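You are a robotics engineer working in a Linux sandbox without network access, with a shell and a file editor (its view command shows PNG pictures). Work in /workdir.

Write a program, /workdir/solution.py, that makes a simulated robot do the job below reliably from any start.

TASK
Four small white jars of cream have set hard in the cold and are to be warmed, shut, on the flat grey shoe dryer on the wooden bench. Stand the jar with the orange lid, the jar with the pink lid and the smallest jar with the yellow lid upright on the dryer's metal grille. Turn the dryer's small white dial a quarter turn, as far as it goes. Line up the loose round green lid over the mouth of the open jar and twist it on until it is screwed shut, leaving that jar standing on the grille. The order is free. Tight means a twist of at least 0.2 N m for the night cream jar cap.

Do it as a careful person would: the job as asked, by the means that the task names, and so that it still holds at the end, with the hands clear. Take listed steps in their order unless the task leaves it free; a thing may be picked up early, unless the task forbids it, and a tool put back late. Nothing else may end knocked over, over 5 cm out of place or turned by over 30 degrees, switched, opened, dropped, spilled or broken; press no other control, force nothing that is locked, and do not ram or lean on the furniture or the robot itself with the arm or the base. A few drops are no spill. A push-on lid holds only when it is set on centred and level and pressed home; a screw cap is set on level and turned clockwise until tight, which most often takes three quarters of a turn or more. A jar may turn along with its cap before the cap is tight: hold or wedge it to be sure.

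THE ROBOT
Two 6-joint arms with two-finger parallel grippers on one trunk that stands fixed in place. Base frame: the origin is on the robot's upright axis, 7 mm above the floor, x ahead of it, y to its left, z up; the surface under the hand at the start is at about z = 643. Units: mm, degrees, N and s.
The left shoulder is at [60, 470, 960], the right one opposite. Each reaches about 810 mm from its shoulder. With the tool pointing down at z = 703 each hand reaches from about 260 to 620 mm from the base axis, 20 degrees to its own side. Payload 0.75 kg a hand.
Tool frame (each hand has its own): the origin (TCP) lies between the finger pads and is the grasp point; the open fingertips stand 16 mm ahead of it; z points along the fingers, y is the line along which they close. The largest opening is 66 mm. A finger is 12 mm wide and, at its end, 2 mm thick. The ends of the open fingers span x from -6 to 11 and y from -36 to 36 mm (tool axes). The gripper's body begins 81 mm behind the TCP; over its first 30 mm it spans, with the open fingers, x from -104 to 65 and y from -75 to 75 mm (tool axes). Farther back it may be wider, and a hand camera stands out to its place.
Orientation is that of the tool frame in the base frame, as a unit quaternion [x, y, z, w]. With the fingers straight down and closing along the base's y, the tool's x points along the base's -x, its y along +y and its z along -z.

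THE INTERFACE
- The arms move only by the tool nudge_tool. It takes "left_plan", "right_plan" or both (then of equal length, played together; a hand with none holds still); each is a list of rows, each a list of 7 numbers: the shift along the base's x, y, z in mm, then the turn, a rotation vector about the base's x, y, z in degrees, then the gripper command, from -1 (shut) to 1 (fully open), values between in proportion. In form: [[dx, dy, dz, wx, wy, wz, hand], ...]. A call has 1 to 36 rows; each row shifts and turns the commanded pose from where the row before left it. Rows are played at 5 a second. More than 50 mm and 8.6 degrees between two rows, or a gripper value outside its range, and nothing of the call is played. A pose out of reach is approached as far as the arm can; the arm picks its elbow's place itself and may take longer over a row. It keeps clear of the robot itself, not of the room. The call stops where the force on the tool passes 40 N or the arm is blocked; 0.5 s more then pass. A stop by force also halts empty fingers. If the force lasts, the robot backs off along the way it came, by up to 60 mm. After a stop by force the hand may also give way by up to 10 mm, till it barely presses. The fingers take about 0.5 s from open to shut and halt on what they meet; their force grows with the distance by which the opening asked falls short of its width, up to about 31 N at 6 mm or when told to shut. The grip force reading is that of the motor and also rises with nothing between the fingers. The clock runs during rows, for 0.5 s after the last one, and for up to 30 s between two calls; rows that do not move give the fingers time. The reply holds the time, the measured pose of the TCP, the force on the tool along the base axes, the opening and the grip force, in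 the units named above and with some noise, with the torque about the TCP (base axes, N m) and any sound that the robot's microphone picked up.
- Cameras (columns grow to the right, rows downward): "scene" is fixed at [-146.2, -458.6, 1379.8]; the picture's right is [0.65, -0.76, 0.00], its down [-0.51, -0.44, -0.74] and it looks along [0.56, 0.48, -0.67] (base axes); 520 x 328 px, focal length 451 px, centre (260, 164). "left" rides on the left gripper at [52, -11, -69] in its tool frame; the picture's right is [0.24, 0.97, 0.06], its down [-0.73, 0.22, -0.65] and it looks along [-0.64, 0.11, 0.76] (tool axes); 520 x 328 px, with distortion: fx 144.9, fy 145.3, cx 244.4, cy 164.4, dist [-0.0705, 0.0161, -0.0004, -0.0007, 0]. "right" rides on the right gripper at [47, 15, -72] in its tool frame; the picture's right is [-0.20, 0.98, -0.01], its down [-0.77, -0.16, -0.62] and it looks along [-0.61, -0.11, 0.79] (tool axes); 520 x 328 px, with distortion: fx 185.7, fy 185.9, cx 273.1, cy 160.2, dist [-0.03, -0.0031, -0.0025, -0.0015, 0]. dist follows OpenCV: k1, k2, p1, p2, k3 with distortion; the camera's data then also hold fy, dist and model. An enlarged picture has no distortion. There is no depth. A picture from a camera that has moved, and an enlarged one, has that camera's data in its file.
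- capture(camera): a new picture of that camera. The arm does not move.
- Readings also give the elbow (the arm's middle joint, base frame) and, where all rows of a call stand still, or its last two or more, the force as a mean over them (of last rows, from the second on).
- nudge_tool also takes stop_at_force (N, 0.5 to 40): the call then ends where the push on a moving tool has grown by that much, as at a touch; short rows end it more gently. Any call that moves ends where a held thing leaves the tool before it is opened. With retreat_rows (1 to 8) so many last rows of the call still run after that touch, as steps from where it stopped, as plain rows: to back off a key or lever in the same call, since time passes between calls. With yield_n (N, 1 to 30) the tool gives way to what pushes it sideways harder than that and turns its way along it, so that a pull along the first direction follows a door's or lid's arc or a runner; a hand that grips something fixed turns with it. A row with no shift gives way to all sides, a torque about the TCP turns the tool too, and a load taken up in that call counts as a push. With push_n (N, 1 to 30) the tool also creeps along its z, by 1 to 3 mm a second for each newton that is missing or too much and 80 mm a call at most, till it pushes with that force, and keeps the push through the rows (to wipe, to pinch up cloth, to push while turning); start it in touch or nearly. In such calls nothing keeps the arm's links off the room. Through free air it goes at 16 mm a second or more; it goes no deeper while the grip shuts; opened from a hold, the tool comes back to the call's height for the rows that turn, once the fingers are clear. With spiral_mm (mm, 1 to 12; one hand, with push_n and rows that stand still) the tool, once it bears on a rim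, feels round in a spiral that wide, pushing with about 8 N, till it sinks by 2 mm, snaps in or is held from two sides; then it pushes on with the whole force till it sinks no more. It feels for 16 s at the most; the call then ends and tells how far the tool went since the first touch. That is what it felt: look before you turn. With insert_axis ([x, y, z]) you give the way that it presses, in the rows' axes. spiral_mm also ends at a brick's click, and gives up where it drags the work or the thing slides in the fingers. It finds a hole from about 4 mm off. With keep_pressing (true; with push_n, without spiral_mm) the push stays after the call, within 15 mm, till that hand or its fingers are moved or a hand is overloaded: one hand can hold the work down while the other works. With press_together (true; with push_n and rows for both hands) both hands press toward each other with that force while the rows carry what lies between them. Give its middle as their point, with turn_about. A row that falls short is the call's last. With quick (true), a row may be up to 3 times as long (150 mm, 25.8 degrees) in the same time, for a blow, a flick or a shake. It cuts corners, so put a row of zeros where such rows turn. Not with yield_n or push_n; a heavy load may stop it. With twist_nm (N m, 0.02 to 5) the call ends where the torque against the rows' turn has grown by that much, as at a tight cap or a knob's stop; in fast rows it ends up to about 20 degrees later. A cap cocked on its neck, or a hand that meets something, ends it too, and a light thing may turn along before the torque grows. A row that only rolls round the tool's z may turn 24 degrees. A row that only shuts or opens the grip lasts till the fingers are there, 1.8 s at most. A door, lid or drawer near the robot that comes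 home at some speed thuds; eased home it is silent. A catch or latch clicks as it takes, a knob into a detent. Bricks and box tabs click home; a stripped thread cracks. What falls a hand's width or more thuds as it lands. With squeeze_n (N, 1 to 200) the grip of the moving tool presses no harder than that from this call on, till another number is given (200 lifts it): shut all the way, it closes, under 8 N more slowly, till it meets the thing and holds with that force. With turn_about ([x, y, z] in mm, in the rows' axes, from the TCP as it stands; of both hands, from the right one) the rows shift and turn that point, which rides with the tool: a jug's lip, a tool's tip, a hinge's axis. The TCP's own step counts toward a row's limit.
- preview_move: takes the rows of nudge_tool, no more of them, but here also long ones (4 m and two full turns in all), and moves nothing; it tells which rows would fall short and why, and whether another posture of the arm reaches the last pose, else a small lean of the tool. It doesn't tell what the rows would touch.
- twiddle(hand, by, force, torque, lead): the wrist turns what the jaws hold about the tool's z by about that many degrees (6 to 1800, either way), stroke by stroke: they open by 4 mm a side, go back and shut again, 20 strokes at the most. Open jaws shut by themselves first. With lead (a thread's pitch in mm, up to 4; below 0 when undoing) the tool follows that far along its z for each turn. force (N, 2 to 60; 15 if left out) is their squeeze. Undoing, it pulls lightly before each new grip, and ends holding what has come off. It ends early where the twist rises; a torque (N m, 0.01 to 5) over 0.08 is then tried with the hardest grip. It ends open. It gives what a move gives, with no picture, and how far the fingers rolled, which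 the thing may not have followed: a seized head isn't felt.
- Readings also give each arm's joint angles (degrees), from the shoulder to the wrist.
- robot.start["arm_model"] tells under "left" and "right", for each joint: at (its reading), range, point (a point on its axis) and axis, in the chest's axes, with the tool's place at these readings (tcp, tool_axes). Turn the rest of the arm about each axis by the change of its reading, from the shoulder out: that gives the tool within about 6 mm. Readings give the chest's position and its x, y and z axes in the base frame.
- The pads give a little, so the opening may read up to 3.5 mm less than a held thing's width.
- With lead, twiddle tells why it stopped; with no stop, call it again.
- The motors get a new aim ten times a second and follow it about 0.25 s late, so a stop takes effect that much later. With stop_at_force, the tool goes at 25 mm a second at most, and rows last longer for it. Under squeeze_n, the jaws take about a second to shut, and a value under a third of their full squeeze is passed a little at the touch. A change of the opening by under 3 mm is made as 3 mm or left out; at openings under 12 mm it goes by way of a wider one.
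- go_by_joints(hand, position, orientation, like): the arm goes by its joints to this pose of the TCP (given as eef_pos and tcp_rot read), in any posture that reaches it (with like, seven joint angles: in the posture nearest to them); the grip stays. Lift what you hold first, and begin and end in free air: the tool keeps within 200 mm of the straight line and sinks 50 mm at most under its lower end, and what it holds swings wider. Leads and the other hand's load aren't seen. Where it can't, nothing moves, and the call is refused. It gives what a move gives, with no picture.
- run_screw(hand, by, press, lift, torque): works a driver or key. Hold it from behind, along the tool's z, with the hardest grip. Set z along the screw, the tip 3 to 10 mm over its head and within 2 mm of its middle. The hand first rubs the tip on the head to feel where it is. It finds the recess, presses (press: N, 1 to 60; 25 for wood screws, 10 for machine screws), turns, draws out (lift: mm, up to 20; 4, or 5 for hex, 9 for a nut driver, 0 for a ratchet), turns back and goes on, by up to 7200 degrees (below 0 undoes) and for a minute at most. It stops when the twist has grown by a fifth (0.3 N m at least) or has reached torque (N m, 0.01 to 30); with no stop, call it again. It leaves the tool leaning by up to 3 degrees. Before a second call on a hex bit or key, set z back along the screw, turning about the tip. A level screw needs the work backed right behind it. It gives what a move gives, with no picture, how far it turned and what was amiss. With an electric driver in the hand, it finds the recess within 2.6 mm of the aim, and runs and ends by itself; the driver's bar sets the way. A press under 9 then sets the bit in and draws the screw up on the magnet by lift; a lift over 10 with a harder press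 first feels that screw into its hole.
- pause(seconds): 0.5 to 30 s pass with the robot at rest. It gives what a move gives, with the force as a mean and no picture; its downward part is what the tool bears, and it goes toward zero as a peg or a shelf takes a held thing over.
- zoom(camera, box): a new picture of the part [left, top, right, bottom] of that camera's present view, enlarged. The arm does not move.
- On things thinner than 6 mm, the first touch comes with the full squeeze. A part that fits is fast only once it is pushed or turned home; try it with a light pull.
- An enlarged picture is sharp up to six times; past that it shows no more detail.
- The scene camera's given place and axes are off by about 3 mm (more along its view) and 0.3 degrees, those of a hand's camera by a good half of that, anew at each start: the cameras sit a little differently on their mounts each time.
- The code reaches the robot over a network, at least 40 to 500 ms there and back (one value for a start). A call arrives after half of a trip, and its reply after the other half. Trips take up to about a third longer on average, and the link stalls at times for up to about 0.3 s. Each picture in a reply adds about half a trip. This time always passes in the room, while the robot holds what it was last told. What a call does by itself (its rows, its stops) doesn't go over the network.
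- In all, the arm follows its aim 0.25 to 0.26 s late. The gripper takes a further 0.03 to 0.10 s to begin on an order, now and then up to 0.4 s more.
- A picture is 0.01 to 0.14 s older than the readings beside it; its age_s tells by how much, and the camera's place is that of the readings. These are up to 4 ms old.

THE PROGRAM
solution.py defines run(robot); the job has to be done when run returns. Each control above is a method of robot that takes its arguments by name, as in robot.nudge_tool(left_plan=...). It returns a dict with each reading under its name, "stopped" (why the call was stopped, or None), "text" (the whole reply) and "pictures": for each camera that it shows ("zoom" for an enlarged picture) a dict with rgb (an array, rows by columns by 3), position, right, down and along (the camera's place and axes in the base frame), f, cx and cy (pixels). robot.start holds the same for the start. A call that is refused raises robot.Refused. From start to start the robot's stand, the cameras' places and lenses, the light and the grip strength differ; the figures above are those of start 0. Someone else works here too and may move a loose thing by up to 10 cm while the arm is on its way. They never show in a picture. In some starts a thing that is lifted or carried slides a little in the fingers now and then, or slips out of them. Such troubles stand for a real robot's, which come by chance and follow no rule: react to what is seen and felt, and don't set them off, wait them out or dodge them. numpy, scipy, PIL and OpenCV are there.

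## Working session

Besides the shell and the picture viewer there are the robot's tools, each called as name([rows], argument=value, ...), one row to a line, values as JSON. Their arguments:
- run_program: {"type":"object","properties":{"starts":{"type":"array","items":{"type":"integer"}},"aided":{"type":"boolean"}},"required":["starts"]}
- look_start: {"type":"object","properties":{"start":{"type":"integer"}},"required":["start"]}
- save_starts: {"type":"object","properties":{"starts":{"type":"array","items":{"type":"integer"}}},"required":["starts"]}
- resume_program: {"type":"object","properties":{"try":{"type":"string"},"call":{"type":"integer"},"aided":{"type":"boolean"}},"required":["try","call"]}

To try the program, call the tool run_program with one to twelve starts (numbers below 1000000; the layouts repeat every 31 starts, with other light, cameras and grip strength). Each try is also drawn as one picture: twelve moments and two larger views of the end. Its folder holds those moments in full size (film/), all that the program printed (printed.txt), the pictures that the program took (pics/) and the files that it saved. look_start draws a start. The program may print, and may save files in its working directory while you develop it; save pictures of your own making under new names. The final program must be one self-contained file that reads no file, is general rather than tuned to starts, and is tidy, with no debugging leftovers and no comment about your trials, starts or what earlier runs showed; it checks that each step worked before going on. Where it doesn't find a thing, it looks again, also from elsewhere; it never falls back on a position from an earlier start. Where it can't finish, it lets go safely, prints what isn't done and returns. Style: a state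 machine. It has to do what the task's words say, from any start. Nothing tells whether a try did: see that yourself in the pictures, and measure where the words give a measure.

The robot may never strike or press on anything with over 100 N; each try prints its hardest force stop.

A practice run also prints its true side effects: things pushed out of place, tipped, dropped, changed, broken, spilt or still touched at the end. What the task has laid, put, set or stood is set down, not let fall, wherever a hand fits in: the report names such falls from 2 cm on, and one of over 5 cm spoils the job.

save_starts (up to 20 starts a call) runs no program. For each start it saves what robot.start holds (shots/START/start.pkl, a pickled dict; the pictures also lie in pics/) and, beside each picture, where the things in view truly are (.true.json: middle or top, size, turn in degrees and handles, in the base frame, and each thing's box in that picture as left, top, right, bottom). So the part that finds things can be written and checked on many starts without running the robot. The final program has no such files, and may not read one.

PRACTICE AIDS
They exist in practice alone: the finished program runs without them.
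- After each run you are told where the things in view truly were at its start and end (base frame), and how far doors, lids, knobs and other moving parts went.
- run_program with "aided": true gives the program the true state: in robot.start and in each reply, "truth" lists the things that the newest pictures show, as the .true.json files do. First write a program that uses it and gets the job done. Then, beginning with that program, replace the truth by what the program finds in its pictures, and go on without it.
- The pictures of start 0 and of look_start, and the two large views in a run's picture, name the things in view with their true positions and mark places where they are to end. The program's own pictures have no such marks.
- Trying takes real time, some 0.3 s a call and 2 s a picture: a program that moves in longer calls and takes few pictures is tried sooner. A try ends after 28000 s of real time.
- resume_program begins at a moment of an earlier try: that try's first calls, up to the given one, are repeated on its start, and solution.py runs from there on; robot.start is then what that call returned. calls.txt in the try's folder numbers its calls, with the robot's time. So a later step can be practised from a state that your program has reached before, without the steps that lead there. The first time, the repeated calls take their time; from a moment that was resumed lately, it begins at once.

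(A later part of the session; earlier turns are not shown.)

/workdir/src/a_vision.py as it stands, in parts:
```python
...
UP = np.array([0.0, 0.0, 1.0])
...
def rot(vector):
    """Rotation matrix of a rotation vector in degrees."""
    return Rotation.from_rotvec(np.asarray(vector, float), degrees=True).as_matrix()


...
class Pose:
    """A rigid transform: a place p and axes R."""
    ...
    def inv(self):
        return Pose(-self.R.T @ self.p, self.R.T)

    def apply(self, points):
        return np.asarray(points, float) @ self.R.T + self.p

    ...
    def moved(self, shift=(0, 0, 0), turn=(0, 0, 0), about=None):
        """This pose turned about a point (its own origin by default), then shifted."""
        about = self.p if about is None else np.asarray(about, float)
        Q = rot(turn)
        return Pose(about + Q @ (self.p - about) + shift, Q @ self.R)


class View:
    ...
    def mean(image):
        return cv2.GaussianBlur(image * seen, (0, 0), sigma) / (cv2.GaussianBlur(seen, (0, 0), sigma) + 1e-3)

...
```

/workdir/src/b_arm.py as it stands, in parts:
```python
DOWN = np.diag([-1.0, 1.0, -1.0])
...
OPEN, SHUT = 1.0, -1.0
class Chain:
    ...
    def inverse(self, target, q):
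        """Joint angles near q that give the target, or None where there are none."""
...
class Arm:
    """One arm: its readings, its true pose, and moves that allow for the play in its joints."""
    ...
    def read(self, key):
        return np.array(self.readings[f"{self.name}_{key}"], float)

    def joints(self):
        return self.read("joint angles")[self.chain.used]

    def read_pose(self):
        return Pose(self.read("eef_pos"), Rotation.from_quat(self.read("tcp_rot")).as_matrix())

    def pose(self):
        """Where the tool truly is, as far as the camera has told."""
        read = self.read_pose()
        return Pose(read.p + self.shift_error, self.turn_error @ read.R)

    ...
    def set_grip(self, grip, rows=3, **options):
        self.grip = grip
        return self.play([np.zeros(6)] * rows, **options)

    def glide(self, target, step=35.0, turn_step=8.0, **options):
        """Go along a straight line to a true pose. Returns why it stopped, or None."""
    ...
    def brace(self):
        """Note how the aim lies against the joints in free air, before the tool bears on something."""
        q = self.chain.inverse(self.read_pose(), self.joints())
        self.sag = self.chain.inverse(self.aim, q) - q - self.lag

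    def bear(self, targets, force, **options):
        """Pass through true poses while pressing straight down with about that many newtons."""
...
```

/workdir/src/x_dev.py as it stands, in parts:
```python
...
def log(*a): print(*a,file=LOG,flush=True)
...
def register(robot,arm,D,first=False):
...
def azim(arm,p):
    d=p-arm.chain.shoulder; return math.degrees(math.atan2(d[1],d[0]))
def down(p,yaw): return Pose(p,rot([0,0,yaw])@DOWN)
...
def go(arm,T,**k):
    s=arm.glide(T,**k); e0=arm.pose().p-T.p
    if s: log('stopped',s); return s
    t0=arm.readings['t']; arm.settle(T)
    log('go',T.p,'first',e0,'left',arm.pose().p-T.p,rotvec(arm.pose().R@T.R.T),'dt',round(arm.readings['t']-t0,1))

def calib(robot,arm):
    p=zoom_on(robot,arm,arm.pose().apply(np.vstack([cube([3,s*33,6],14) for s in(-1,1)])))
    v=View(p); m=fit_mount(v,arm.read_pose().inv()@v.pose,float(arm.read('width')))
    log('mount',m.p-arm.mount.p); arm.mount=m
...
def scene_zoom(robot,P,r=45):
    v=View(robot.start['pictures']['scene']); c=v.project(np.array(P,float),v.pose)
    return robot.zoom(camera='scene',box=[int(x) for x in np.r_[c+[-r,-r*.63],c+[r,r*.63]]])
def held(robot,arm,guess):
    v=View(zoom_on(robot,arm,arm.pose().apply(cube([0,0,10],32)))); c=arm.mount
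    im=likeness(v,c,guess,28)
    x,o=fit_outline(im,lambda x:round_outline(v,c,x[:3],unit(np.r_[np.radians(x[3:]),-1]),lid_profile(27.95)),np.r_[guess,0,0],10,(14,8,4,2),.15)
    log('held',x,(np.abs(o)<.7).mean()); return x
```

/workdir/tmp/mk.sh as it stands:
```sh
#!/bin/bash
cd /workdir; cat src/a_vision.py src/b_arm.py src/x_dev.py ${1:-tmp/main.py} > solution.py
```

```bash
cd /workdir && grep -v '^go' runs/012_start5/log.txt | sed 's/eam jar://; s/e dryer:/ D/; s/\.0,/,/g; s/  */ /g' | cut -c1-230
```

```text
mount [-3.3 1.4 -1.1]
register 246 17 [-0.9 -0.4 -1.2] [ 0.1 -0.7 -1.6]
shut t 17.2 p [386.5 596.6 751.9] tilt [-0.1 0. ] q6 23.5 F [5.5 2.6 4.1] M [-0.29 0.4 0.06] w 50.7 27.7 [387, 597, 735.0] y-137.0 t0 jar cap:[504, 474, 714.0] y-137.0 t0
air cw p [-79.5 -95.7 55.4] tilt [0.2 0.1] F [ 3.7 5.5 -9.5] tw 0.053 dq [-0.25 -1.3 0.47 -0.12 -1.44 -0.09] [388, 598, 747.0] y-162.0 t0 D[535, 579, 703.0] y-47.0 t0
air ccw p [-80. -96. 53.5] tilt [-0.1 -0.1] F [0.1 1.1 3.6] tw -0.032 dq [-0.24 0.37 0.52 0. -1.41 -0.28] [387, 598, 745.0] y-136.0 t0 D[535, 579, 703.0] y-47.0 t0
grille3 set p [-79.9 -96.5 45.7] tilt [-0.3 0. ] F [-1.9 -1.2 2.9] tw -0.063 dq [-0.25 0.57 0.15 0.29 -0.77 -0.68] [387, 598, 737.0] y-136.0 t0 D[535, 579, 703.0] y-47.0 t0
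grille3 cw p [-80.9 -98.8 44.6] tilt [-0.5 -0.7] F [-2.9 -8. 2.4] tw -0.127 dq [-0.17 0.38 0.18 0.05 -1.35 -0.41] [384, 597, 736.0] y-161.0 t1 D[535, 579, 703.0] y-47.0 t0
grille3 ccw p [-80.6 -99.3 44.3] tilt [-0.6 -0.9] F [-0.7 0. 3.5] tw -0.023 dq [-0.24 0.31 0.22 0.07 -1.47 -0.02] [384, 596, 736.0] y-137.0 t1 D[535, 579, 703.0] y-47.0 t0
grille10 set p [-80.7 -98.5 43.3] tilt [-0.2 0.1] F [ 2.5 11.5 15.2] tw -0.058 dq [-0.13 1.13 0.93 0.11 -1.07 -0.05] [384, 596, 735.0] y-136.0 t0 D[535, 579, 703.0] y-47.0 t0
grille10 cw p [ -81.3 -100. 43. ] tilt [-0.2 -0.2] F [ 1.1 2.4 12.2] tw -0.109 dq [-0.05 1.14 0.81 -0.14 -1.27 -0.82] [383, 596, 735.0] y-160.0 t0 D[535, 579, 703.0] y-47.0 t0
grille10 ccw p [ -80.7 -100.7 42.8] tilt [-0.3 -0.2] F [ 2.7 6.4 15.4] tw 0.231 dq [-0.27 1.14 0.73 0.12 -1.22 0.68] [383, 595, 735.0] y-138.0 t0 D[535, 579, 703.0] y-47.0 t0
grille20 set p [ -80.7 -100.7 42.7] tilt [-0.3 -0.2] F [-1.3 0.5 21.5] tw 0.172 dq [-0.18 1.99 1.42 0.1 -1.62 0.27] [383, 595, 735.0] y-137.0 t0 D[535, 579, 703.0] y-47.0 t0
grille20 cw p [ -80.7 -102.7 40.8] tilt [-0.4 -0.4] F [ 5.2 10.9 20. ] tw -0.331 dq [-0.31 1.81 1.14 0.12 -1.34 -1.67] [381, 594, 735.0] y-159.0 t0 D[535, 579, 703.0] y-47.0 t0
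grille20 ccw p [ -81.5 -104.5 39.5] tilt [-0.4 -0.8] F [ 0.7 2.5 17.6] tw 0.263 dq [-0.22 1.66 1. -0.11 -1.44 1.02] [379, 593, 735.0] y-138.0 t0 D[535, 579, 703.0] y-47.0 t0
grille27 set p [ -81.7 -104.7 37.9] tilt [-0.2 0.1] F [ 5. 15.6 24.7] tw 0.113 dq [-0.17 2.41 1.34 0.14 -0.87 0.25] [379, 593, 735.0] y-138.0 t0 D[535, 579, 703.0] y-47.0 t0
grille27 cw p [ -82.5 -108.7 35.7] tilt [-0.2 -0.8] F [ 3.9 8.3 25.1] tw -0.351 dq [-0.13 2.14 1.11 -0.4 -1.18 -1.15] [376, 591, 735.0] y-160.0 t0 D[535, 579, 703.0] y-47.0 t0
grille27 ccw p [ -83.4 -110.8 33.8] tilt [-0.6 -1.1] F [ 3.2 9. 23.2] tw 0.259 dq [-0.28 1.89 0.95 0.08 -1.22 0.55] [373, 590, 735.0] y-138.0 t0 D[535, 579, 703.0] y-47.0 t0
bench3 set p [-220.2 -3.4 -6. ] tilt [-0.1 -0.7] F [ -0.8 -13.3 5.2] tw 0.016 dq [-0.32 -0. -0.39 0.48 -0.57 -0.54] [359, 764, 695.0] y-137.0 t1 D[535, 579, 703.0] y-47.0 t0
bench3 cw p [-219.8 -3.4 -6. ] tilt [ 0.1 -0.9] F [ 0.1 -12.6 3.7] tw 0.047 dq [-0.27 -0.08 -0.22 0.13 -0.84 -0.46] [359, 764, 695.0] y-162.0 t1 D[535, 579, 703.0] y-47.0 t0
bench3 ccw p [-219.1 -2.8 -5.3] tilt [ 0.3 -0.7] F [ 0.4 -7.4 2.6] tw 0.079 dq [-0.29 0.04 -0.26 -0.1 -0.76 -0.06] [360, 764, 695.0] y-137.0 t1 D[535, 579, 703.0] y-47.0 t0
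bench10 set p [-218.2 -6.6 -11.1] tilt [ 0.2 -1.4] F [-0.8 5.8 3.3] tw 0.032 dq [-0.26 0.1 0.76 -0.05 -1.52 -0.05] [358, 760, 690.0] y-137.0 t1 D[535, 579, 703.0] y-47.0 t0
bench10 cw p [-218.2 -8.2 -11.7] tilt [ 0.1 -1.4] F [-0.4 4.1 2.8] tw 0.009 dq [-0.28 0.18 0.37 0.07 -1.22 -0.42] [356, 760, 689.0] y-162.0 t1 D[535, 579, 703.0] y-47.0 t0
bench10 ccw p [-217.9 -8.2 -11.7] tilt [ 0.1 -1.5] F [0.9 2. 3. ] tw 0.112 dq [-0.36 0.16 0.41 0.2 -1.3 -0.21] [357, 759, 689.0] y-137.0 t1 D[535, 579, 703.0] y-47.0 t0
bench20 set p [-217.9 -11. -16.1] tilt [-0. -1.1] F [-0.2 12.8 14.7] tw -0.041 dq [-0.24 1.22 1.09 0.33 -1.34 -0.44] [354, 757, 685.0] y-137.0 t0 D[535, 579, 703.0] y-47.0 t0
bench20 cw p [-217.2 -13.2 -17. ] tilt [ 0.1 -1.4] F [-0.9 -1. 15.3] tw -0.234 dq [-0.28 1.21 0.8 0.19 -1.33 -1.43] [353, 755, 685.0] y-161.0 t0 D[535, 579, 703.0] y-47.0 t0
bench20 ccw p [-216.6 -13.9 -17.5] tilt [ 0.2 -1.4] F [-1.2 5.5 14.7] tw 0.256 dq [-0.31 1.18 0.71 -0.04 -1.25 0.66] [353, 754, 685.0] y-138.0 t0 D[535, 579, 703.0] y-47.0 t0
bench27 set p [-216.5 -14.1 -17.9] tilt [ 0.1 -0.4] F [-0.4 12.7 25. ] tw 0.150 dq [-0.18 2.44 1.22 0.08 -1.16 -0.06] [353, 754, 685.0] y-137.0 t0 D[535, 579, 703.0] y-47.0 t0
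bench27 cw p [-215.6 -17.1 -20.1] tilt [ 0.2 -0.8] F [ 0.4 13.4 22.7] tw -0.373 dq [-0.27 2.27 0.87 -0.03 -1. -1.47] [352, 751, 685.0] y-160.0 t0 D[535, 579, 703.0] y-47.0 t0
bench27 ccw p [-215.8 -19.1 -22.1] tilt [-0. -1.1] F [ 0.4 4.7 19.6] tw 0.107 dq [-0.34 2.04 0.73 0.35 -0.95 -0.2 ] [350, 750, 685.0] y-138.0 t0 D[535, 579, 703.0] y-47.0 t0
wall3,3 set p [118.8 -21.1 46.2] tilt [ 0. -0.3] F [-7.4 -7.9 3.9] tw 0.056 dq [ 0.17 -0.36 0.62 -0.08 -1.88 0.26] [577, 503, 753.0] y-137.0 t1 D[535, 579, 703.0] y-47.0 t0
wall3,3 cw p [119.3 -19.5 44.9] tilt [-0.1 0.1] F [-8.9 -8. 3. ] tw -0.105 dq [ 0.09 -0.61 0.84 0.33 -1.56 -0.76] [578, 504, 752.0] y-162.0 t1 D[535, 579, 703.0] y-47.0 t0
wall3,3 ccw p [120.4 -21.7 44.9] tilt [-0.2 -0.3] F [-8.7 -9.9 3.7] tw -0.006 dq [-0.1 -0.67 0.95 0.16 -1.97 -0.24] [578, 501, 752.0] y-137.0 t1 D[538, 579, 703.0] y-46.0 t0
wall6,5 set p [120.4 -22.2 44. ] tilt [-0.2 -0.4] F [-8.4 -7.9 6.4] tw -0.029 dq [ 0.35 -0.34 0.77 0.37 -2.43 -0.03] [577, 501, 751.0] y-137.0 t1 D[538, 579, 703.0] y-46.0 t0
wall6,5 cw p [121. -18.8 43.1] tilt [0.3 0.2] F [-11.9 -10.1 2.6] tw -0.112 dq [ 0.55 -0.53 0.97 0.35 -1.72 -0.47] [580, 503, 750.0] y-162.0 t1 D[538, 578, 703.0] y-46.0 t0
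wall6,5 ccw p [125.2 -23.8 42.8] tilt [ 0.3 -0.3] F [-5.9 -6.4 6. ] tw 0.169 dq [-0.03 -0.58 0.99 -0.05 -2.05 0.27] [579, 496, 750.0] y-138.0 t1 D[543, 577, 703.0] y-46.0 t0
wall10,10 set p [126.5 -23.1 42.6] tilt [ 0.3 -0.1] F [-19.8 -18.6 12.9] tw 0.054 dq [ 0.76 0.21 0.9 0.49 -2.29 0.13] [581, 496, 750.0] y-137.0 t1 D[545, 576, 703.0] y-45.0 t0
wall10,10 cw p [126.2 -19.3 40.3] tilt [0.5 0.4] F [-11.7 -4.3 5.9] tw -0.169 dq [ 0.97 -0.22 1.27 0.72 -1.71 -1.23] [584, 499, 747.0] y-161.0 t2 D[545, 575, 703.0] y-46.0 t0
wall10,10 ccw p [132.4 -26.6 39.8] tilt [ 0.5 -0.1] F [-1.3 0.9 7.6] tw 0.264 dq [ 0.08 -0.21 1.13 0.28 -1.91 0.76] [582, 489, 747.0] y-138.0 t1 D[551, 573, 703.0] y-45.0 t0
wall15,10 set p [139.1 -25.4 39.4] tilt [1.1 0.1] F [-17.5 -12.2 11.5] tw 0.058 dq [ 0.95 -0.26 0.93 0.3 -2.3 0.3 ] [588, 485, 747.0] y-137.0 t2 D[555, 568, 703.0] y-44.0 t0
wall15,10 cw p [140.1 -22.6 38.6] tilt [1.3 0.9] F [-2.3 4.7 3.8] tw -0.164 dq [ 0.93 -0.33 0.9 0.74 -1.38 -1.04] [591, 486, 745.0] y-161.0 t3 D[555, 566, 703.0] y-44.0 t0
wall15,10 ccw p [145.6 -30.9 38.3] tilt [ 1.3 -0.2] F [-16.5 -17.2 8.1] tw 0.240 dq [ 0.17 -0.41 1. -0.12 -2.2 0.81] [588, 476, 745.0] y-138.0 t2 D[560, 564, 703.0] y-43.0 t0
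wall20,15 set p [154.6 -28.4 38.1] tilt [1.7 0.3] F [-23.1 -15.9 12.3] tw -0.000 dq [ 1.38 0.06 1.22 0.4 -2.28 0.08] [596, 472, 745.0] y-137.0 t3 D[566, 559, 703.0] y-43.0 t0
wall20,15 cw p [157.2 -28.6 35.5] tilt [2.1 0.6] F [-13.6 -6.9 6. ] tw -0.168 dq [ 1.21 -0.24 1.25 0.25 -1.56 -0.4 ] [598, 470, 742.0] y-162.0 t3 D[567, 555, 703.0] y-43.0 t0
wall20,15 ccw p [163.2 -38.2 34.8] tilt [ 1.9 -0.1] F [0. 1.3 9.8] tw 0.230 dq [ 0.16 -0.2 1.03 -0.11 -2.01 0.82] [595, 459, 742.0] y-139.0 t2 D[572, 552, 703.0] y-42.0 t0
```

```bash
cd /workdir && ls runs/011_start5/pics runs/010_start5/pics runs/012_start5/pics runs/005_start0/pics | head -120 | tr '\n' ' '; cat tmp/grid.py; cat tmp/rect.py
```

```text
runs/005_start0/pics: 000_left.json 000_left.png 000_right.json 000_right.png 000_scene.json 000_scene.png 001_zoom.json 001_zoom.png 003_right.json 003_right.png 004_zoom.json 004_zoom.png 007_right.json 007_right.png 008_zoom.json 008_zoom.png 010_right.json 010_right.png 012_zoom.json 012_zoom.png 014_right.json 014_right.png 015_zoom.json 015_zoom.png 018_right.json 018_right.png 019_zoom.json 019_zoom.png 022_right.json 022_right.png 023_zoom.json 023_zoom.png 026_right.json 026_right.png 027_zoom.json 027_zoom.png 029_right.json 029_right.png 030_zoom.json 030_zoom.png 033_right.json 033_right.png 034_zoom.json 034_zoom.png 037_right.json 037_right.png 038_zoom.json 038_zoom.png 040_right.json 040_right.png 041_zoom.json 041_zoom.png 044_right.json 044_right.png 045_zoom.json 045_zoom.png 048_right.json 048_right.png 049_zoom.json 049_zoom.png 051_right.json 051_right.png 052_zoom.json 052_zoom.png  runs/010_start5/pics: 000_left.json 000_left.png 000_right.json 000_right.png 000_scene.json 000_scene.png 006_zoom.json 006_zoom.png 007_left.json 007_left.png 013_left.json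 013_left.png 025_zoom.json 025_zoom.png 038_left.json 038_left.png 046_zoom.json 046_zoom.png 063_zoom.json 063_zoom.png  runs/011_start5/pics: 000_left.json 000_left.png 000_right.json 000_right.png 000_scene.json 000_scene.png 006_zoom.json 006_zoom.png 007_left.json 007_left.png 013_left.json 013_left.png 022_zoom.json 022_zoom.png 032_left.json 032_left.png 045_zoom.json 045_zoom.png 228_zoom.json 228_zoom.png  runs/012_start5/pics: 000_left.json 000_left.png 000_right.json 000_right.png 000_scene.json 000_scene.png 009_zoom.json 009_zoom.png 010_left.json import sys,cv2,numpy as np,os
def grid(files,out,cols=3,sc=1.0):
    ims=[]
    for f in files:
        im=cv2.imread(f) if isinstance(f,str) else f
        c=np.zeros((328,520,3),np.uint8)
        if im.shape[0]>328 or im.shape[1]>520:
            k=min(328/im.shape[0],520/im.shape[1]); im=cv2.resize(im,None,fx=k,fy=k,interpolation=cv2.INTER_AREA)
        c[:im.shape[0],:im.shape[1]]=im[:328,:520]
        if sc!=1: c=cv2.resize(c,None,fx=sc,fy=sc,interpolation=cv2.INTER_CUBIC)
        if isinstance(f,str): cv2.putText(c,os.path.basename(f)[:-4],(5,15),0,0.5,(0,255,0),1)
        ims.append(c)
    while len(ims)%cols: ims.append(np.zeros_like(ims[0]))
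    cv2.imwrite(out,np.vstack([np.hstack(ims[i:i+cols]) for i in range(0,len(ims),cols)]))
if __name__=='__main__':
    grid(sys.argv[4:],sys.argv[1],int(sys.argv[2]),float(sys.argv[3]))
import cv2,json,numpy as np
def load(p):
    d=json.load(open(p+'.json')); d['rgb']=cv2.cvtColor(cv2.imread(p+'.png'),cv2.COLOR_BGR2RGB); return d
def rect(d,c,yaw,ur,vr,res,dz=0):
    y=np.radians(yaw); U=np.array([np.cos(y),np.sin(y),0]); V=np.array([-np.sin(y),np.cos(y),0])
    u,v=np.meshgrid(np.arange(*ur,res),np.arange(vr[1],vr[0],-res))
    P=np.array(c)+u[...,None]*U+v[...,None]*V+[0,0,dz]-np.array(d['position'])
    z=P@d['along']; x=P@d['right']/z*d['f']+d['cx']; yy=P@d['down']/z*d['f']+d['cy']
    return cv2.remap(d['rgb'],(x-.5).astype('f4'),(yy-.5).astype('f4'),cv2.INTER_CUBIC)
if __name__=='__main__':
    d=load('runs/004_start0/pics/001_zoom')
    im=rect(d,[492,-51,693],-85,(-200,260),(-200,200),0.4)
    for u in range(-200,260,50):
        cv2.line(im,(int((u+200)/.4),0),(int((u+200)/.4),15),(0,255,0)); cv2.putText(im,str(u),(int((u+200)/.4),30),0,.4,(0,255,0))
    for v in range(-200,200,50):
        cv2.line(im,(0,int((200-v)/.4)),(15,int((200-v)/.4)),(0,255,0)); cv2.putText(im,str(v),(18,int((200-v)/.4)),0,.4,(0,255,0))
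    cv2.imwrite('tmp/g.png',im[...,::-1])
```

```bash
cd /workdir && python3 tmp/grid.py tmp/g.png 3 1 runs/011_start5/pics/045_zoom.png runs/011_start5/pics/228_zoom.png runs/011_start5/pics/022_zoom.png runs/005_start0/pics/001_zoom.png runs/005_start0/pics/008_zoom.png runs/005_start0/pics/015_zoom.png runs/005_start0/pics/023_zoom.png runs/005_start0/pics/034_zoom.png runs/011_start5/pics/032_left.png
```

```text
(no output)
```

View /workdir/tmp/g.png

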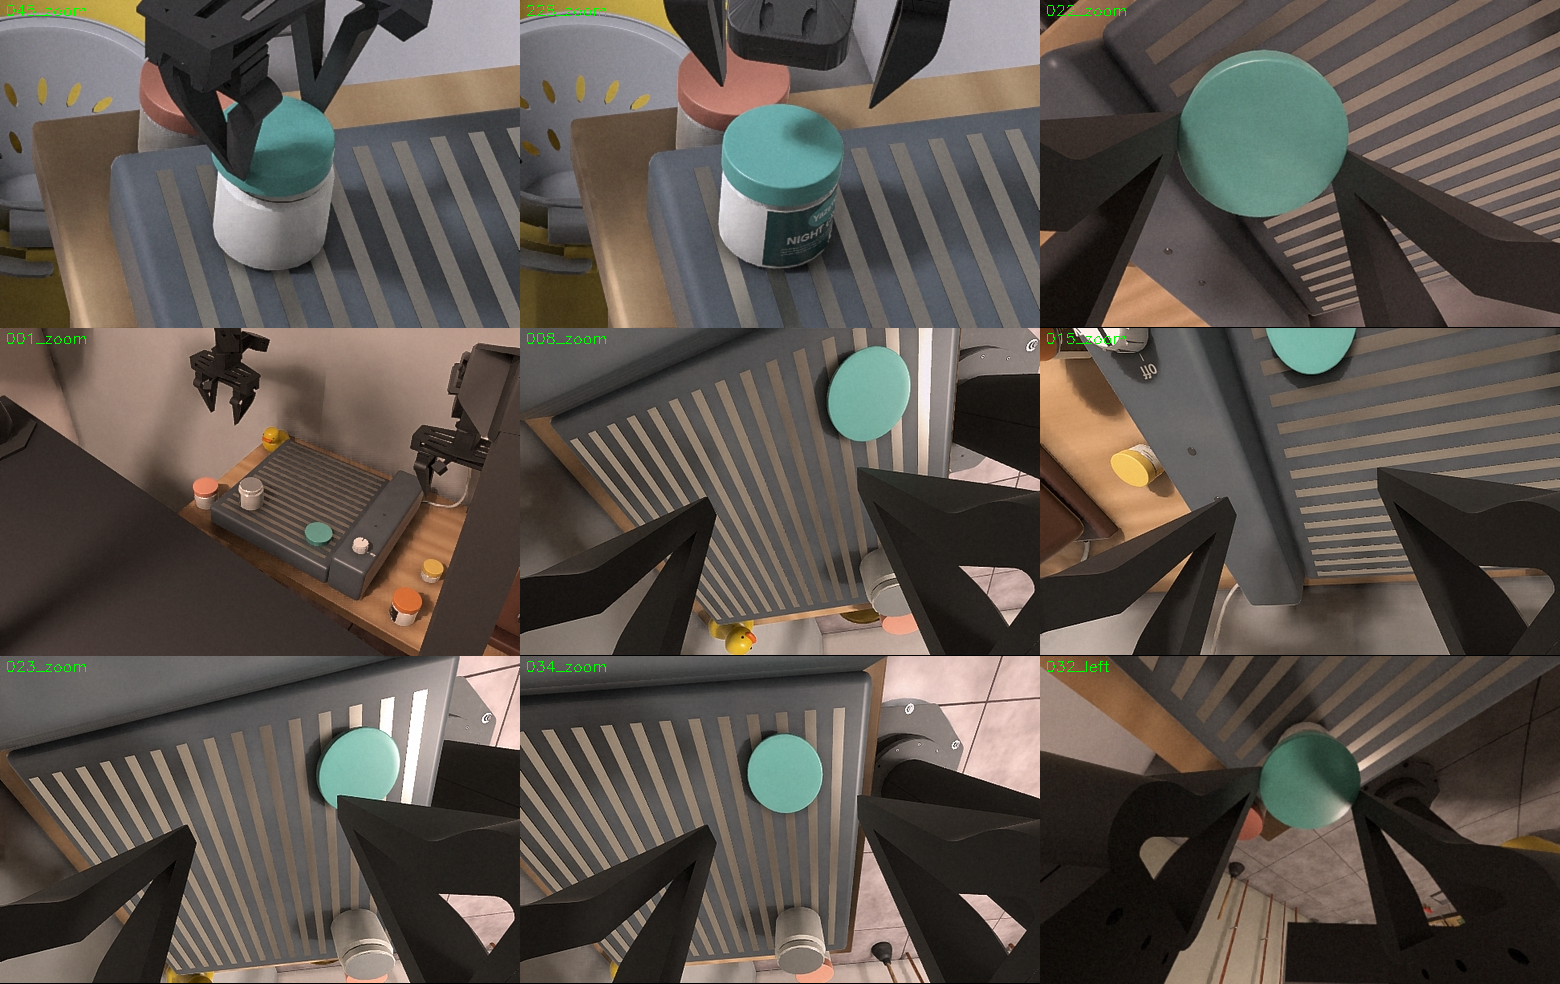

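```bash
cd /workdir && cat > tmp/e2.py <<'EOF'
def rec(arm,tag,n=2):
    M=[arm.read('moment')];F=[arm.read('force')]
    for _ in range(n):
        arm.readings.update(arm.robot.pause(seconds=0.5)); M.append(arm.read('moment')); F.append(arm.read('force'))
    M=np.mean(M,0);F=np.mean(F,0)
    q=arm.chain.inverse(arm.read_pose(),arm.joints()); qa=arm.chain.inverse(arm.aim,q)
    P=arm.pose(); T={t['name']:t for t in arm.readings['truth']}
    j=T['night cream jar']; c=T['night cream jar cap']
    log(tag,'p',P.p-O,'F',F.round(),'tw %.2f'%(-M@arm.read_pose().R[:,2]),'dq6 %.2f'%(qa-q)[5],'w',arm.read('width'),'jar',(j['centre']-O).astype(int)[:2],int(j['yaw']),'cap',(c['centre']-O).astype(int),'t',c['tilt'],'rel',int((j['yaw']-c['yaw'])%360))
def run(robot):
    global D,O
    rd=dict(robot.start); arms={h:Arm(robot,h,rd) for h in('left','right')}
    T={t['name']:t for t in robot.start['truth']}
    g=T['shoe dryer grille']; D=Pose(g['top'],rot([0,0,g['yaw']]))
    arm=min(arms.values(),key=lambda a:np.linalg.norm(a.chain.shoulder-D.p))
    L=np.array(T['night cream jar cap']['centre']); J=np.array(T['night cream jar']['centre']); G=D.p[2]; O=np.r_[J[:2],G]
    p=D.apply([20,-80,100]); y=azim(arm,p); go(arm,down(p,y)); calib(robot,arm); register(robot,arm,D,True)
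    y=azim(arm,L)
    go(arm,down(np.r_[L[:2],G+40],y)); register(robot,arm,D)
    go(arm,down(np.r_[L[:2],G+32],y))
    go(arm,down(np.r_[L[:2],G+17.5],y),step=6)
    arm.set_grip(SHUT,5); Hz=arm.pose().p[2]-G
    go(arm,down(np.r_[L[:2],G+95],y))
    x=held(robot,arm,np.array([0,0,Hz-12.5])); log(Hz)
    cap=Pose([x[0],x[1],x[2]+12.5],np.eye(3))     # bottom centre in tool
    y=azim(arm,J); y0=y+140*(1 if arm.name=='left' else 1)
    def at(p,yaw,tilt=0):
        R=rot([0,0,yaw])@DOWN; e=R[:,1]
        return Pose(p,rot(np.cross(UP,e)*tilt)@R)@cap.inv()
    R=rot([0,0,y0])@DOWN; e=R[:,1]; t=R[:,0]
    go(arm,at(O+[0,0,80],y+70)); go(arm,at(O+[0,0,70],y0)); register(robot,arm,D)
    rim=O+[0,0,54]+2.5*t
    go(arm,at(rim+6*e+UP*9,y0,12)); rec(arm,'over',0)
    go(arm,at(rim+6*e+UP*1.5,y0,12),step=3); rec(arm,'hook',0); scene_zoom(robot,J+[0,0,15])
    arm.glide(at(rim-3*e+UP*1.5,y0,12),step=1.5); rec(arm,'drag',0); scene_zoom(robot,J+[0,0,15])
    arm.glide(at(rim-6*e-UP*3.5,y0,0),turn_step=2); rec(arm,'level',0); scene_zoom(robot,J+[0,0,15])
    arm.brace(); c=(arm.pose()@cap).p
    def here(yaw): return at(np.r_[c[:2],(arm.pose()@cap).p[2]],yaw)
    for f in (3,8,12): arm.bear([here(y0)],f); rec(arm,f'set{f}',0)
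    yaw=y0
    for i in range(10):
        arm.bear([here(yaw-6*k) for k in range(1,6)],14); yaw-=30; rec(arm,'turn')
    scene_zoom(robot,J+[0,0,15])
    arm.bear([arm.pose()],0.1); arm.set_grip(OPEN,5)
    T={t['name']:t for t in rd['truth']}; c=np.array(T['night cream jar cap']['centre'])
    cap=Pose([3.4,0,17.5],np.eye(3)); b=c-[0,0,6.25]
    go(arm,at(b+UP*20,yaw)); yaw=y0-20; arm.glide(at(b+UP*20,yaw-140)); go(arm,at(b+UP*20,yaw)); go(arm,at(b+UP*2,yaw)); go(arm,at(b,yaw))
    arm.brace(); arm.set_grip(SHUT,5)
    for f in (14,18,22,26,30):
        arm.bear([here(yaw)],f); rec(arm,f'press{f}',0)
        for i in range(4):
            arm.bear([here(yaw-3*k) for k in range(1,5)],f); yaw-=12; rec(arm,'turn')
    arm.bear([arm.pose()],0.1); arm.set_grip(OPEN,5)
    arm.glide(arm.pose().moved([0,0,50])); rec(arm,'up',0)
    scene_zoom(robot,J+[0,0,15])
EOF
bash tmp/mk.sh tmp/e2.py
```

```text
(no output)
```

run_program(starts=[5], aided=true)

```text
start 5: the program ran to its end; ended at 181 s after 165 calls; force stops 0; side effects: none; picture: runs/013_start5/film.png
truly, at the start (base frame, mm): chest rub jar middle [632.0, 297.0, 684.0], turned -129.0 degrees; shoe dryer grille top [511.0, 604.0, 708.0], turned -47.0 degrees; lip balm jar middle [701.0, 376.0, 673.0], turned -134.0 degrees; face cream jar middle [304.0, 670.0, 683.0], turned -146.0 degrees; shoe dryer dial middle [558.0, 394.0, 757.0], turned to 0.0 degrees (shut 0.0, open 90.0); night cream jar middle [387.0, 597.0, 735.0], turned -137.0 degrees; night cream jar cap middle [504.0, 474.0, 714.0], turned -137.0 degrees; shoe dryer middle [535.0, 579.0, 703.0], turned -47.0 degrees; face cream jar cap middle [304.0, 670.0, 705.0], turned -146.0 degrees; chest rub jar cap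 middle [632.0, 297.0, 707.0], turned -129.0 degrees; lip balm jar cap middle [701.0, 376.0, 685.0], turned -134.0 degrees
truly, at the end (base frame, mm): chest rub jar middle [632.0, 297.0, 684.0], turned -129.0 degrees; shoe dryer grille top [511.0, 604.0, 708.0], turned -47.0 degrees; lip balm jar middle [701.0, 376.0, 673.0], turned -134.0 degrees; face cream jar middle [304.0, 670.0, 683.0], turned -146.0 degrees; shoe dryer dial middle [558.0, 394.0, 757.0], turned to 0.0 degrees (shut 0.0, open 90.0); night cream jar middle [385.0, 601.0, 735.0], turned -55.0 degrees; night cream jar cap middle [385.0, 601.0, 760.0], turned -150.0 degrees; face cream jar cap middle [304.0, 670.0, 705.0], turned -146.0 degrees; shoe dryer middle [535.0, 579.0, 703.0], turned -47.0 degrees; rubber duck middle [514.0, 857.0, 696.0], turned -159.0 degrees; chest rub jar cap middle [632.0, 297.0, 707.0], turned -129.0 degrees; lip balm jar cap middle [701.0, 376.0, 685.0], turned -134.0 degrees
truly, parts that move: shoe dryer dial turns from 0 (shut) to 90 (open) degrees: 0 at the start, 0 to 0 on the way, 0 at the end; shoe polisher switch slides from 0 (shut) to 12 (open) mm: -0 at the start, -0 to -0 on the way, -0 at the end
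```

```bash
cd /workdir && grep -v '^go' runs/013_start5/log.txt | sed 's/\. / /g; s/  */ /g' | cut -c1-200
```

```text
mount [-3.1 1.6 -1.1]
register 244 18 [-0.9 -0.5 -1.3] [ 0.1 -0.7 -1.7]
register 136 12 [-0.4 -0 0.1] [0.1 0.1 0.2]
held [ 2.5 0 5.5 0.5 -0.7] 0.7916666666666666
16.78497311569572
register 43 5 [1.1 1.1 0.1] [-0 0.3 -0.2]
over p [-2.4 -8.8 80.5] F [3 1 2.] tw -0.09 dq6 1.32 w 55.2 jar [0 0] -137 cap [ 1 -8 70] t 11 rel 200
hook p [-3.6 -8.9 73.1] F [4 1 7.] tw 0.07 dq6 1.39 w 55.2 jar [0 0] -137 cap [ 0 -8 63] t 11 rel 200
drag p [-1.8 -2.2 71 ] F [-13 -4 3.] tw -0.08 dq6 0.29 w 55.2 jar [0 0] -137 cap [ 1 -1 61] t 11 rel 200
level p [ 1.1 7.4 67.9] F [-12 -6 3.] tw -0.08 dq6 -0.24 w 55.2 jar [3 5] -138 cap [ 3 6 57] t 0 rel 198
set3 p [-0.9 6.9 65.6] F [-7 -3 3.] tw -0.05 dq6 -0.40 w 55.2 jar [1 6] -138 cap [ 1 6 55] t 1 rel 198
set8 p [-1.2 7.1 65.1] F [-12 -4 13.] tw 0.09 dq6 -0.45 w 55.2 jar [1 6] -138 cap [ 1 6 55] t 1 rel 198
set12 p [-1.2 7.1 64.8] F [ 3 1 17.] tw -0.05 dq6 -0.45 w 55.2 jar [1 6] -138 cap [ 1 6 55] t 1 rel 198
turn p [-1 7.7 64.3] F [-2 -1 18.] tw 0.03 dq6 -0.53 w 55.2 jar [0 6] -138 cap [ 1 6 54] t 0 rel 228
turn p [ 0.1 8.4 64.1] F [-9 -5 15.] tw 0.01 dq6 -0.02 w 55.2 jar [0 6] -138 cap [ 1 6 54] t 0 rel 259
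turn p [ 0.9 8.5 63.6] F [-3 -2 16.] tw 0.05 dq6 -0.47 w 55.2 jar [0 6] -139 cap [ 0 6 54] t 0 rel 287
turn p [ 1.9 7.9 63 ] F [-9 -4 18.] tw 0.17 dq6 -0.62 w 55.2 jar [0 6] -139 cap [ 0 6 53] t 0 rel 317
turn p [ 2.7 7 62.6] F [-1 -2 22.] tw -0.00 dq6 0.26 w 55.2 jar [0 6] -139 cap [ 0 6 53] t 0 rel 348
turn p [ 2.6 6.3 62.4] F [-3 -2 20.] tw 0.12 dq6 -0.48 w 55.2 jar [0 7] -140 cap [ 0 7 53] t 0 rel 16
turn p [ 2.8 5.4 62 ] F [-4 -1 20.] tw 0.10 dq6 -0.89 w 55.2 jar [1 7] -140 cap [ 1 7 52] t 0 rel 46
turn p [ 1.7 5 61.3] F [ 6 3 20.] tw 0.10 dq6 -0.55 w 55.2 jar [1 7] -140 cap [ 1 7 52] t 0 rel 76
turn p [ 2.5 5 61 ] F [10 3 20.] tw 0.17 dq6 -1.08 w 55.2 jar [3 7] -154 cap [ 3 7 52] t 0 rel 92
turn p [ 2 5.4 60.8] F [10 4 19.] tw 0.14 dq6 -0.94 w 55.2 jar [4 7] 176 cap [ 4 7 52] t 0 rel 91
press14 p [ 0.9 9.6 63.1] F [-0 1 13.] tw -0.11 dq6 0.11 w 54.9 jar [4 7] 176 cap [ 4 7 52] t 0 rel 91
turn p [ 0.3 9.8 62.7] F [ 4 3 18.] tw 0.08 dq6 -0.53 w 54.9 jar [2 7] 165 cap [ 2 7 52] t 0 rel 92
turn p [ 0.4 9.7 62.7] F [ 5 2 19.] tw 0.10 dq6 -0.41 w 54.9 jar [2 7] 153 cap [ 2 7 52] t 0 rel 92
turn p [ 0.4 9.7 62.6] F [-1 1 19.] tw 0.11 dq6 -0.10 w 54.9 jar [1 6] 141 cap [ 1 6 52] t 0 rel 92
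turn p [ 0.3 9.5 62.8] F [-7 -2 19.] tw 0.25 dq6 -1.10 w 54.9 jar [1 6] 129 cap [ 1 6 52] t 0 rel 91
press18 p [ 0.3 9.5 62.8] F [-2 -1 19.] tw 0.12 dq6 -0.40 w 54.9 jar [1 6] 129 cap [ 1 6 52] t 0 rel 91
turn p [ 0.3 9 62.6] F [-9 -3 21.] tw 0.21 dq6 -0.83 w 54.9 jar [0 6] 117 cap [ 0 6 52] t 0 rel 91
turn p [ 0.5 8.1 62.6] F [-6 -2 19.] tw 0.10 dq6 0.09 w 54.9 jar [-1 5] 105 cap [-1 5 52] t 0 rel 92
turn p [ 1 6.9 62.5] F [-7 -3 22.] tw 0.27 dq6 -1.43 w 54.9 jar [-1 4] 94 cap [-1 4 52] t 0 rel 92
turn p [ 1 6.5 62.4] F [-6 -2 24.] tw 0.19 dq6 -0.92 w 54.9 jar [-2 4] 82 cap [-2 4 52] t 0 rel 92
press22 p [ 1 6.5 62.4] F [-3 -1 25.] tw 0.16 dq6 -0.99 w 54.9 jar [-2 4] 81 cap [-2 4 52] t 0 rel 91
turn p [ 1 6.5 62.3] F [-3 -1 26.] tw 0.27 dq6 -1.48 w 54.9 jar [-2 4] 70 cap [-2 4 52] t 0 rel 92
turn p [ 1.3 5.6 62.2] F [-3 -2 26.] tw 0.28 dq6 -1.63 w 54.9 jar [-2 4] 58 cap [-2 4 52] t 0 rel 92
turn p [ 1.5 5.4 62 ] F [-4 -1 28.] tw 0.21 dq6 -0.71 w 54.9 jar [-2 5] 46 cap [-2 5 52] t 0 rel 92
turn p [ 1.9 5 62 ] F [-3 -1 26.] tw 0.30 dq6 -1.44 w 54.9 jar [-2 5] 35 cap [-2 5 52] t 0 rel 92
press26 p [ 1.9 5 62 ] F [ 2 3 30.] tw 0.19 dq6 -1.34 w 54.9 jar [-2 5] 35 cap [-2 5 52] t 0 rel 92
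turn p [ 2.3 4.4 61.5] F [ 5 2 30.] tw 0.30 dq6 -1.07 w 54.9 jar [-1 5] 24 cap [-1 5 52] t 0 rel 93
turn p [ 2.4 3.6 61.5] F [-2 1 30.] tw 0.29 dq6 -1.56 w 54.9 jar [-1 5] 13 cap [-1 5 52] t 0 rel 94
turn p [ 2.5 3 61.2] F [ 4 2 28.] tw 0.33 dq6 -1.31 w 54.9 jar [-1 5] 1 cap [-1 5 52] t 0 rel 94
turn p [ 2 2.8 60.7] F [ 3 2 30.] tw 0.25 dq6 -1.14 w 54.6 jar [-1 5] -11 cap [-1 5 52] t 0 rel 93
press30 p [ 2 2.8 60.7] F [ 3 2 32.] tw 0.04 dq6 -1.25 w 54.6 jar [-1 5] -11 cap [-1 5 52] t 0 rel 94
turn p [ 0.8 1.9 58.5] F [ 3 3 28.] tw 0.23 dq6 -1.08 w 54.0 jar [-1 5] -20 cap [-1 5 52] t 0 rel 93
turn p [ 0.7 1.8 58.3] F [ 3 3 30.] tw 0.21 dq6 -1.23 w 54.0 jar [-1 5] -32 cap [-1 5 52] t 0 rel 93
turn p [-0.2 1.5 57.6] F [ 8 3 30.] tw 0.22 dq6 -0.92 w 54.0 jar [-1 5] -43 cap [-1 5 52] t 0 rel 94
turn p [-2.2 0.6 52.4] F [ 7 3 24.] tw 0.18 dq6 -0.77 w 54.0 jar [-2 4] -55 cap [-2 4 52] t 0 rel 95
up p [-2.8 0.7 98.7] F [-3 -1 -9.] tw 0.00 dq6 -0.62 w 66.0 jar [-2 4] -55 cap [-2 4 52] t 0 rel 95
```

```bash
cd /workdir && python3 - <<'EOF'
s=open('tmp/e2.py').read()
a=s.index("    cap=Pose([3.4,0,17.5]")
s=s[:a]+'''    cap=Pose([3.4,0,16+12.5],np.eye(3)); b=c-[0,0,6.25]
    go(arm,at(b+UP*15,yaw)); arm.set_grip(2*46/66-1); yaw=y0-20; arm.glide(at(b+UP*15,yaw-140)); go(arm,at(b+UP*15,yaw)); go(arm,at(b+UP*2,yaw))
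    arm.brace()
    for f in (3,6,12): arm.bear([here(yaw)],f); rec(arm,f'set{f}',0)
    for f in (20,26,30,33):
        arm.bear([here(yaw)],f); rec(arm,f'press{f}',0)
        for i in range(4):
            r=arm.bear([here(yaw-3*k) for k in range(1,6)],f); yaw-=15; rec(arm,'turn',0)
            if r['stopped']: log(r['stopped'])
    for tw in (0.2,0.25,0.3,0.35):
        arm.bear([arm.pose()],33); yaw=math.degrees(math.atan2(-arm.pose().R[1,0],-arm.pose().R[0,0]))
        r=arm.bear([here(yaw-3*k) for k in range(1,6)],33,twist_nm=tw); rec(arm,f'tw{tw}',0); log(r['stopped'])
    arm.bear([arm.pose()],0.1)
    arm.glide(arm.pose().moved([0,0,50])); rec(arm,'up',0)
    scene_zoom(robot,J+[0,0,15])
'''
s=s.replace("yaw-=30; rec(arm,'turn')","yaw-=30; i>6 and rec(arm,'turn',0)").replace("rim=O+[0,0,54]+2.5*t","rim=O+[0,0,54]-2.5*t")
open('tmp/e3.py','w').write(s)
EOF
bash tmp/mk.sh tmp/e3.py
```

```text
(no output)
```

run_program(starts=[5], aided=true)

```text
start 5: the program ran to its end; ended at 128 s after 110 calls; force stops 1, the hardest at 42 N; side effects: none; picture: runs/014_start5/film.png
truly, at the start (base frame, mm): chest rub jar middle [632.0, 297.0, 684.0], turned -129.0 degrees; shoe dryer grille top [511.0, 604.0, 708.0], turned -47.0 degrees; lip balm jar middle [701.0, 376.0, 673.0], turned -134.0 degrees; face cream jar middle [304.0, 670.0, 683.0], turned -146.0 degrees; shoe dryer dial middle [558.0, 394.0, 757.0], turned to 0.0 degrees (shut 0.0, open 90.0); night cream jar middle [387.0, 597.0, 735.0], turned -137.0 degrees; night cream jar cap middle [504.0, 474.0, 714.0], turned -137.0 degrees; shoe dryer middle [535.0, 579.0, 703.0], turned -47.0 degrees; face cream jar cap middle [304.0, 670.0, 705.0], turned -146.0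 degrees; chest rub jar cap middle [632.0, 297.0, 707.0], turned -129.0 degrees; lip balm jar cap middle [701.0, 376.0, 685.0], turned -134.0 degrees
truly, at the end (base frame, mm): chest rub jar middle [632.0, 297.0, 684.0], turned -129.0 degrees; shoe dryer grille top [511.0, 604.0, 708.0], turned -47.0 degrees; lip balm jar middle [701.0, 376.0, 673.0], turned -134.0 degrees; face cream jar middle [304.0, 670.0, 683.0], turned -146.0 degrees; shoe dryer dial middle [558.0, 394.0, 757.0], turned to 0.0 degrees (shut 0.0, open 90.0); night cream jar middle [394.0, 610.0, 735.0], turned -52.0 degrees; night cream jar cap middle [394.0, 610.0, 760.0], turned -157.0 degrees; face cream jar cap middle [304.0, 670.0, 705.0], turned -146.0 degrees; shoe dryer middle [535.0, 579.0, 703.0], turned -47.0 degrees; rubber duck middle [514.0, 857.0, 696.0], turned -159.0 degrees; chest rub jar cap middle [632.0, 297.0, 707.0], turned -129.0 degrees; lip balm jar cap middle [701.0, 376.0, 685.0], turned -134.0 degrees
truly, parts that move: shoe dryer dial turns from 0 (shut) to 90 (open) degrees: 0 at the start, 0 to 0 on the way, 0 at the end; shoe polisher switch slides from 0 (shut) to 12 (open) mm: -0 at the start, -0 to -0 on the way, -0 at the end
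```

```bash
cd /workdir && grep -v '^go' runs/014_start5/log.txt | sed 's/\. / /g; s/  */ /g' | cut -c1-200
```

```text
mount [-3.1 1.6 -1.1]
register 245 18 [-0.9 -0.5 -1.3] [ 0.1 -0.7 -1.7]
register 141 13 [-0.5 -0.1 0.2] [0 0 0.1]
held [1.8 0.1 6.9 0.4 0.3] 0.7638888888888888
18.376813434302903
register 45 4 [1.4 1.3 0 ] [-0 0.3 0 ]
over p [-7.7 -8.1 81.4] F [5 2 6.] tw 0.08 dq6 0.77 w 55.2 jar [0 0] -137 cap [-5 -7 70] t 12 rel 200
hook p [-7.4 -7.7 74.5] F [-8 -3 5.] tw 0.08 dq6 0.74 w 55.2 jar [0 0] -137 cap [-5 -7 63] t 12 rel 200
drag p [-4.6 -0.3 74.1] F [-12 -5 4.] tw -0.05 dq6 0.68 w 55.2 jar [1 1] -135 cap [-2 1 63] t 12 rel 202
level p [-3.1 8.9 69 ] F [-12 -4 3.] tw -0.06 dq6 -0.26 w 55.2 jar [-1 7] -134 cap [-1 8 57] t 2 rel 201
set3 p [-3 8.3 67.4] F [3 0 4.] tw -0.03 dq6 -0.45 w 55.2 jar [-1 7] -135 cap [-2 8 56] t 1 rel 201
set8 p [-3.6 7.9 66.2] F [ 6 2 11.] tw -0.04 dq6 -0.44 w 55.2 jar [-2 7] -135 cap [-2 7 55] t 0 rel 201
set12 p [-3.5 8 66 ] F [ 6 2 18.] tw -0.02 dq6 -0.21 w 55.2 jar [-2 7] -135 cap [-2 7 55] t 0 rel 201
turn p [-3.1 5.6 63.2] F [ 6 1 22.] tw 0.05 dq6 -0.74 w 55.2 jar [-4 7] -140 cap [-4 7 52] t 0 rel 76
turn p [-2.5 6 63.2] F [ 9 4 19.] tw 0.19 dq6 -1.45 w 55.2 jar [-2 8] -152 cap [-2 8 52] t 0 rel 93
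turn p [-2.7 6.5 63.1] F [ 2 0 16.] tw 0.17 dq6 -0.96 w 55.2 jar [-2 7] 178 cap [-2 7 52] t 0 rel 93
set3 p [-6.4 9.2 74.5] F [4 2 6.] tw 0.03 dq6 0.29 w 45.9 jar [-2 7] 178 cap [-2 7 52] t 0 rel 94
set6 p [-7.1 8.8 73 ] F [ 4 1 11.] tw 0.08 dq6 0.29 w 46.2 jar [-2 7] 178 cap [-2 7 52] t 0 rel 94
set12 p [-7 8.9 72.8] F [-3 -0 17.] tw -0.02 dq6 0.30 w 46.2 jar [-2 7] 178 cap [-2 7 52] t 0 rel 94
press20 p [-7 9 72.7] F [ 3 1 24.] tw 0.04 dq6 0.16 w 46.2 jar [-2 7] 178 cap [-2 7 52] t 0 rel 94
turn p [-6.4 8.6 72.7] F [ 2 2 25.] tw 0.36 dq6 -1.49 w 46.2 jar [-2 6] 167 cap [-2 6 52] t 0 rel 96
turn p [-6 8 72.5] F [-2 -2 27.] tw 0.39 dq6 -1.46 w 46.2 jar [-2 4] 152 cap [-2 4 52] t 0 rel 96
turn p [-6.2 8.3 72.6] F [-5 -2 27.] tw 0.34 dq6 -1.61 w 46.2 jar [-3 3] 137 cap [-3 3 52] t 0 rel 96
turn p [-6.3 9.1 72.7] F [-11 -4 23.] tw 0.31 dq6 -1.28 w 46.2 jar [-5 3] 121 cap [-5 3 52] t 0 rel 95
press26 p [-6.2 9.1 72.6] F [-4 -0 28.] tw 0.18 dq6 -1.05 w 46.2 jar [-5 3] 121 cap [-5 3 52] t 0 rel 96
turn p [-5.1 9.2 72.5] F [-11 -2 28.] tw 0.32 dq6 -1.53 w 46.2 jar [-5 3] 107 cap [-5 3 52] t 0 rel 96
turn p [-4.4 8.8 72.8] F [-8 -3 28.] tw 0.26 dq6 -1.72 w 46.2 jar [-6 3] 92 cap [-6 3 52] t 0 rel 96
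turn p [-3.6 7.8 72.5] F [-10 -1 28.] tw 0.32 dq6 -1.75 w 46.2 jar [-7 2] 77 cap [-7 2 52] t 0 rel 96
turn p [-2.8 7.1 72.6] F [-7 -3 29.] tw 0.25 dq6 -1.22 w 46.2 jar [-7 3] 62 cap [-7 3 52] t 0 rel 96
press30 p [-2.8 7.1 72.6] F [ 2 1 33.] tw 0.26 dq6 -0.89 w 46.2 jar [-7 3] 62 cap [-7 3 52] t 0 rel 96
turn p [-2.9 6.6 72.5] F [ 4 4 33.] tw 0.34 dq6 -1.55 w 46.2 jar [-8 3] 49 cap [-8 3 52] t 0 rel 98
turn p [-1.7 5.4 72.6] F [ 1 0 31.] tw 0.30 dq6 -1.48 w 45.9 jar [-8 3] 36 cap [-8 3 52] t 0 rel 100
turn p [-1.7 4.1 72.2] F [ 9 3 37.] tw 0.30 dq6 -1.86 w 45.9 jar [-8 3] 23 cap [-8 3 52] t 0 rel 102
turn p [-1.4 3.6 72.7] F [-1 -0 4.] tw 0.01 dq6 -0.01 w 45.9 jar [-7 4] 12 cap [-7 4 52] t 0 rel 105
stopped in row 5 (left hand): the force on the tool passed its limit at 42 N (the readings are from after the stop); the commanded pose is now the measured one
press33 p [-1.5 3.8 72.8] F [3 0 6.] tw 0.05 dq6 0.07 w 45.9 jar [-7 5] 10 cap [-7 5 52] t 0 rel 105
turn p [-2.1 5.4 73 ] F [5 4 6.] tw 0.04 dq6 1.68 w 45.9 jar [-7 7] -4 cap [-7 7 52] t 0 rel 105
turn p [-2.9 4.7 73.2] F [-3 0 4.] tw 0.08 dq6 3.54 w 46.2 jar [-7 7] -18 cap [-7 7 52] t 0 rel 105
turn p [-5.3 1.7 73.7] F [-10 -4 3.] tw -0.00 dq6 4.95 w 45.9 jar [-7 3] -27 cap [-7 3 52] t 0 rel 105
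turn p [-6.5 1.6 73.6] F [-10 -5 3.] tw -0.03 dq6 5.82 w 45.9 jar [-7 3] -28 cap [-7 3 52] t 0 rel 105
tw0.2 p [-6.4 2.1 73.9] F [-3 -2 4.] tw 0.02 dq6 6.02 w 46.2 jar [-3 6] -38 cap [-3 7 52] t 0 rel 105
None
tw0.25 p [-8.6 1.7 74.1] F [-4 -2 4.] tw 0.19 dq6 5.82 w 45.9 jar [-2 8] -42 cap [-2 8 52] t 0 rel 105
None
tw0.3 p [-8.4 3.6 74.6] F [-6 -2 5.] tw 0.19 dq6 5.37 w 46.2 jar [ 4 12] -49 cap [ 3 12 52] t 0 rel 105
None
tw0.35 p [-8.6 4.4 74.8] F [5 5 3.] tw 0.19 dq6 -0.04 w 46.2 jar [ 7 14] -53 cap [ 7 14 52] t 0 rel 105
None
up p [ 12.1 9.8 139.6] F [-2 -2 -8.] tw -0.01 dq6 -1.07 w 45.9 jar [ 7 13] -52 cap [ 7 13 52] t 0 rel 105
```

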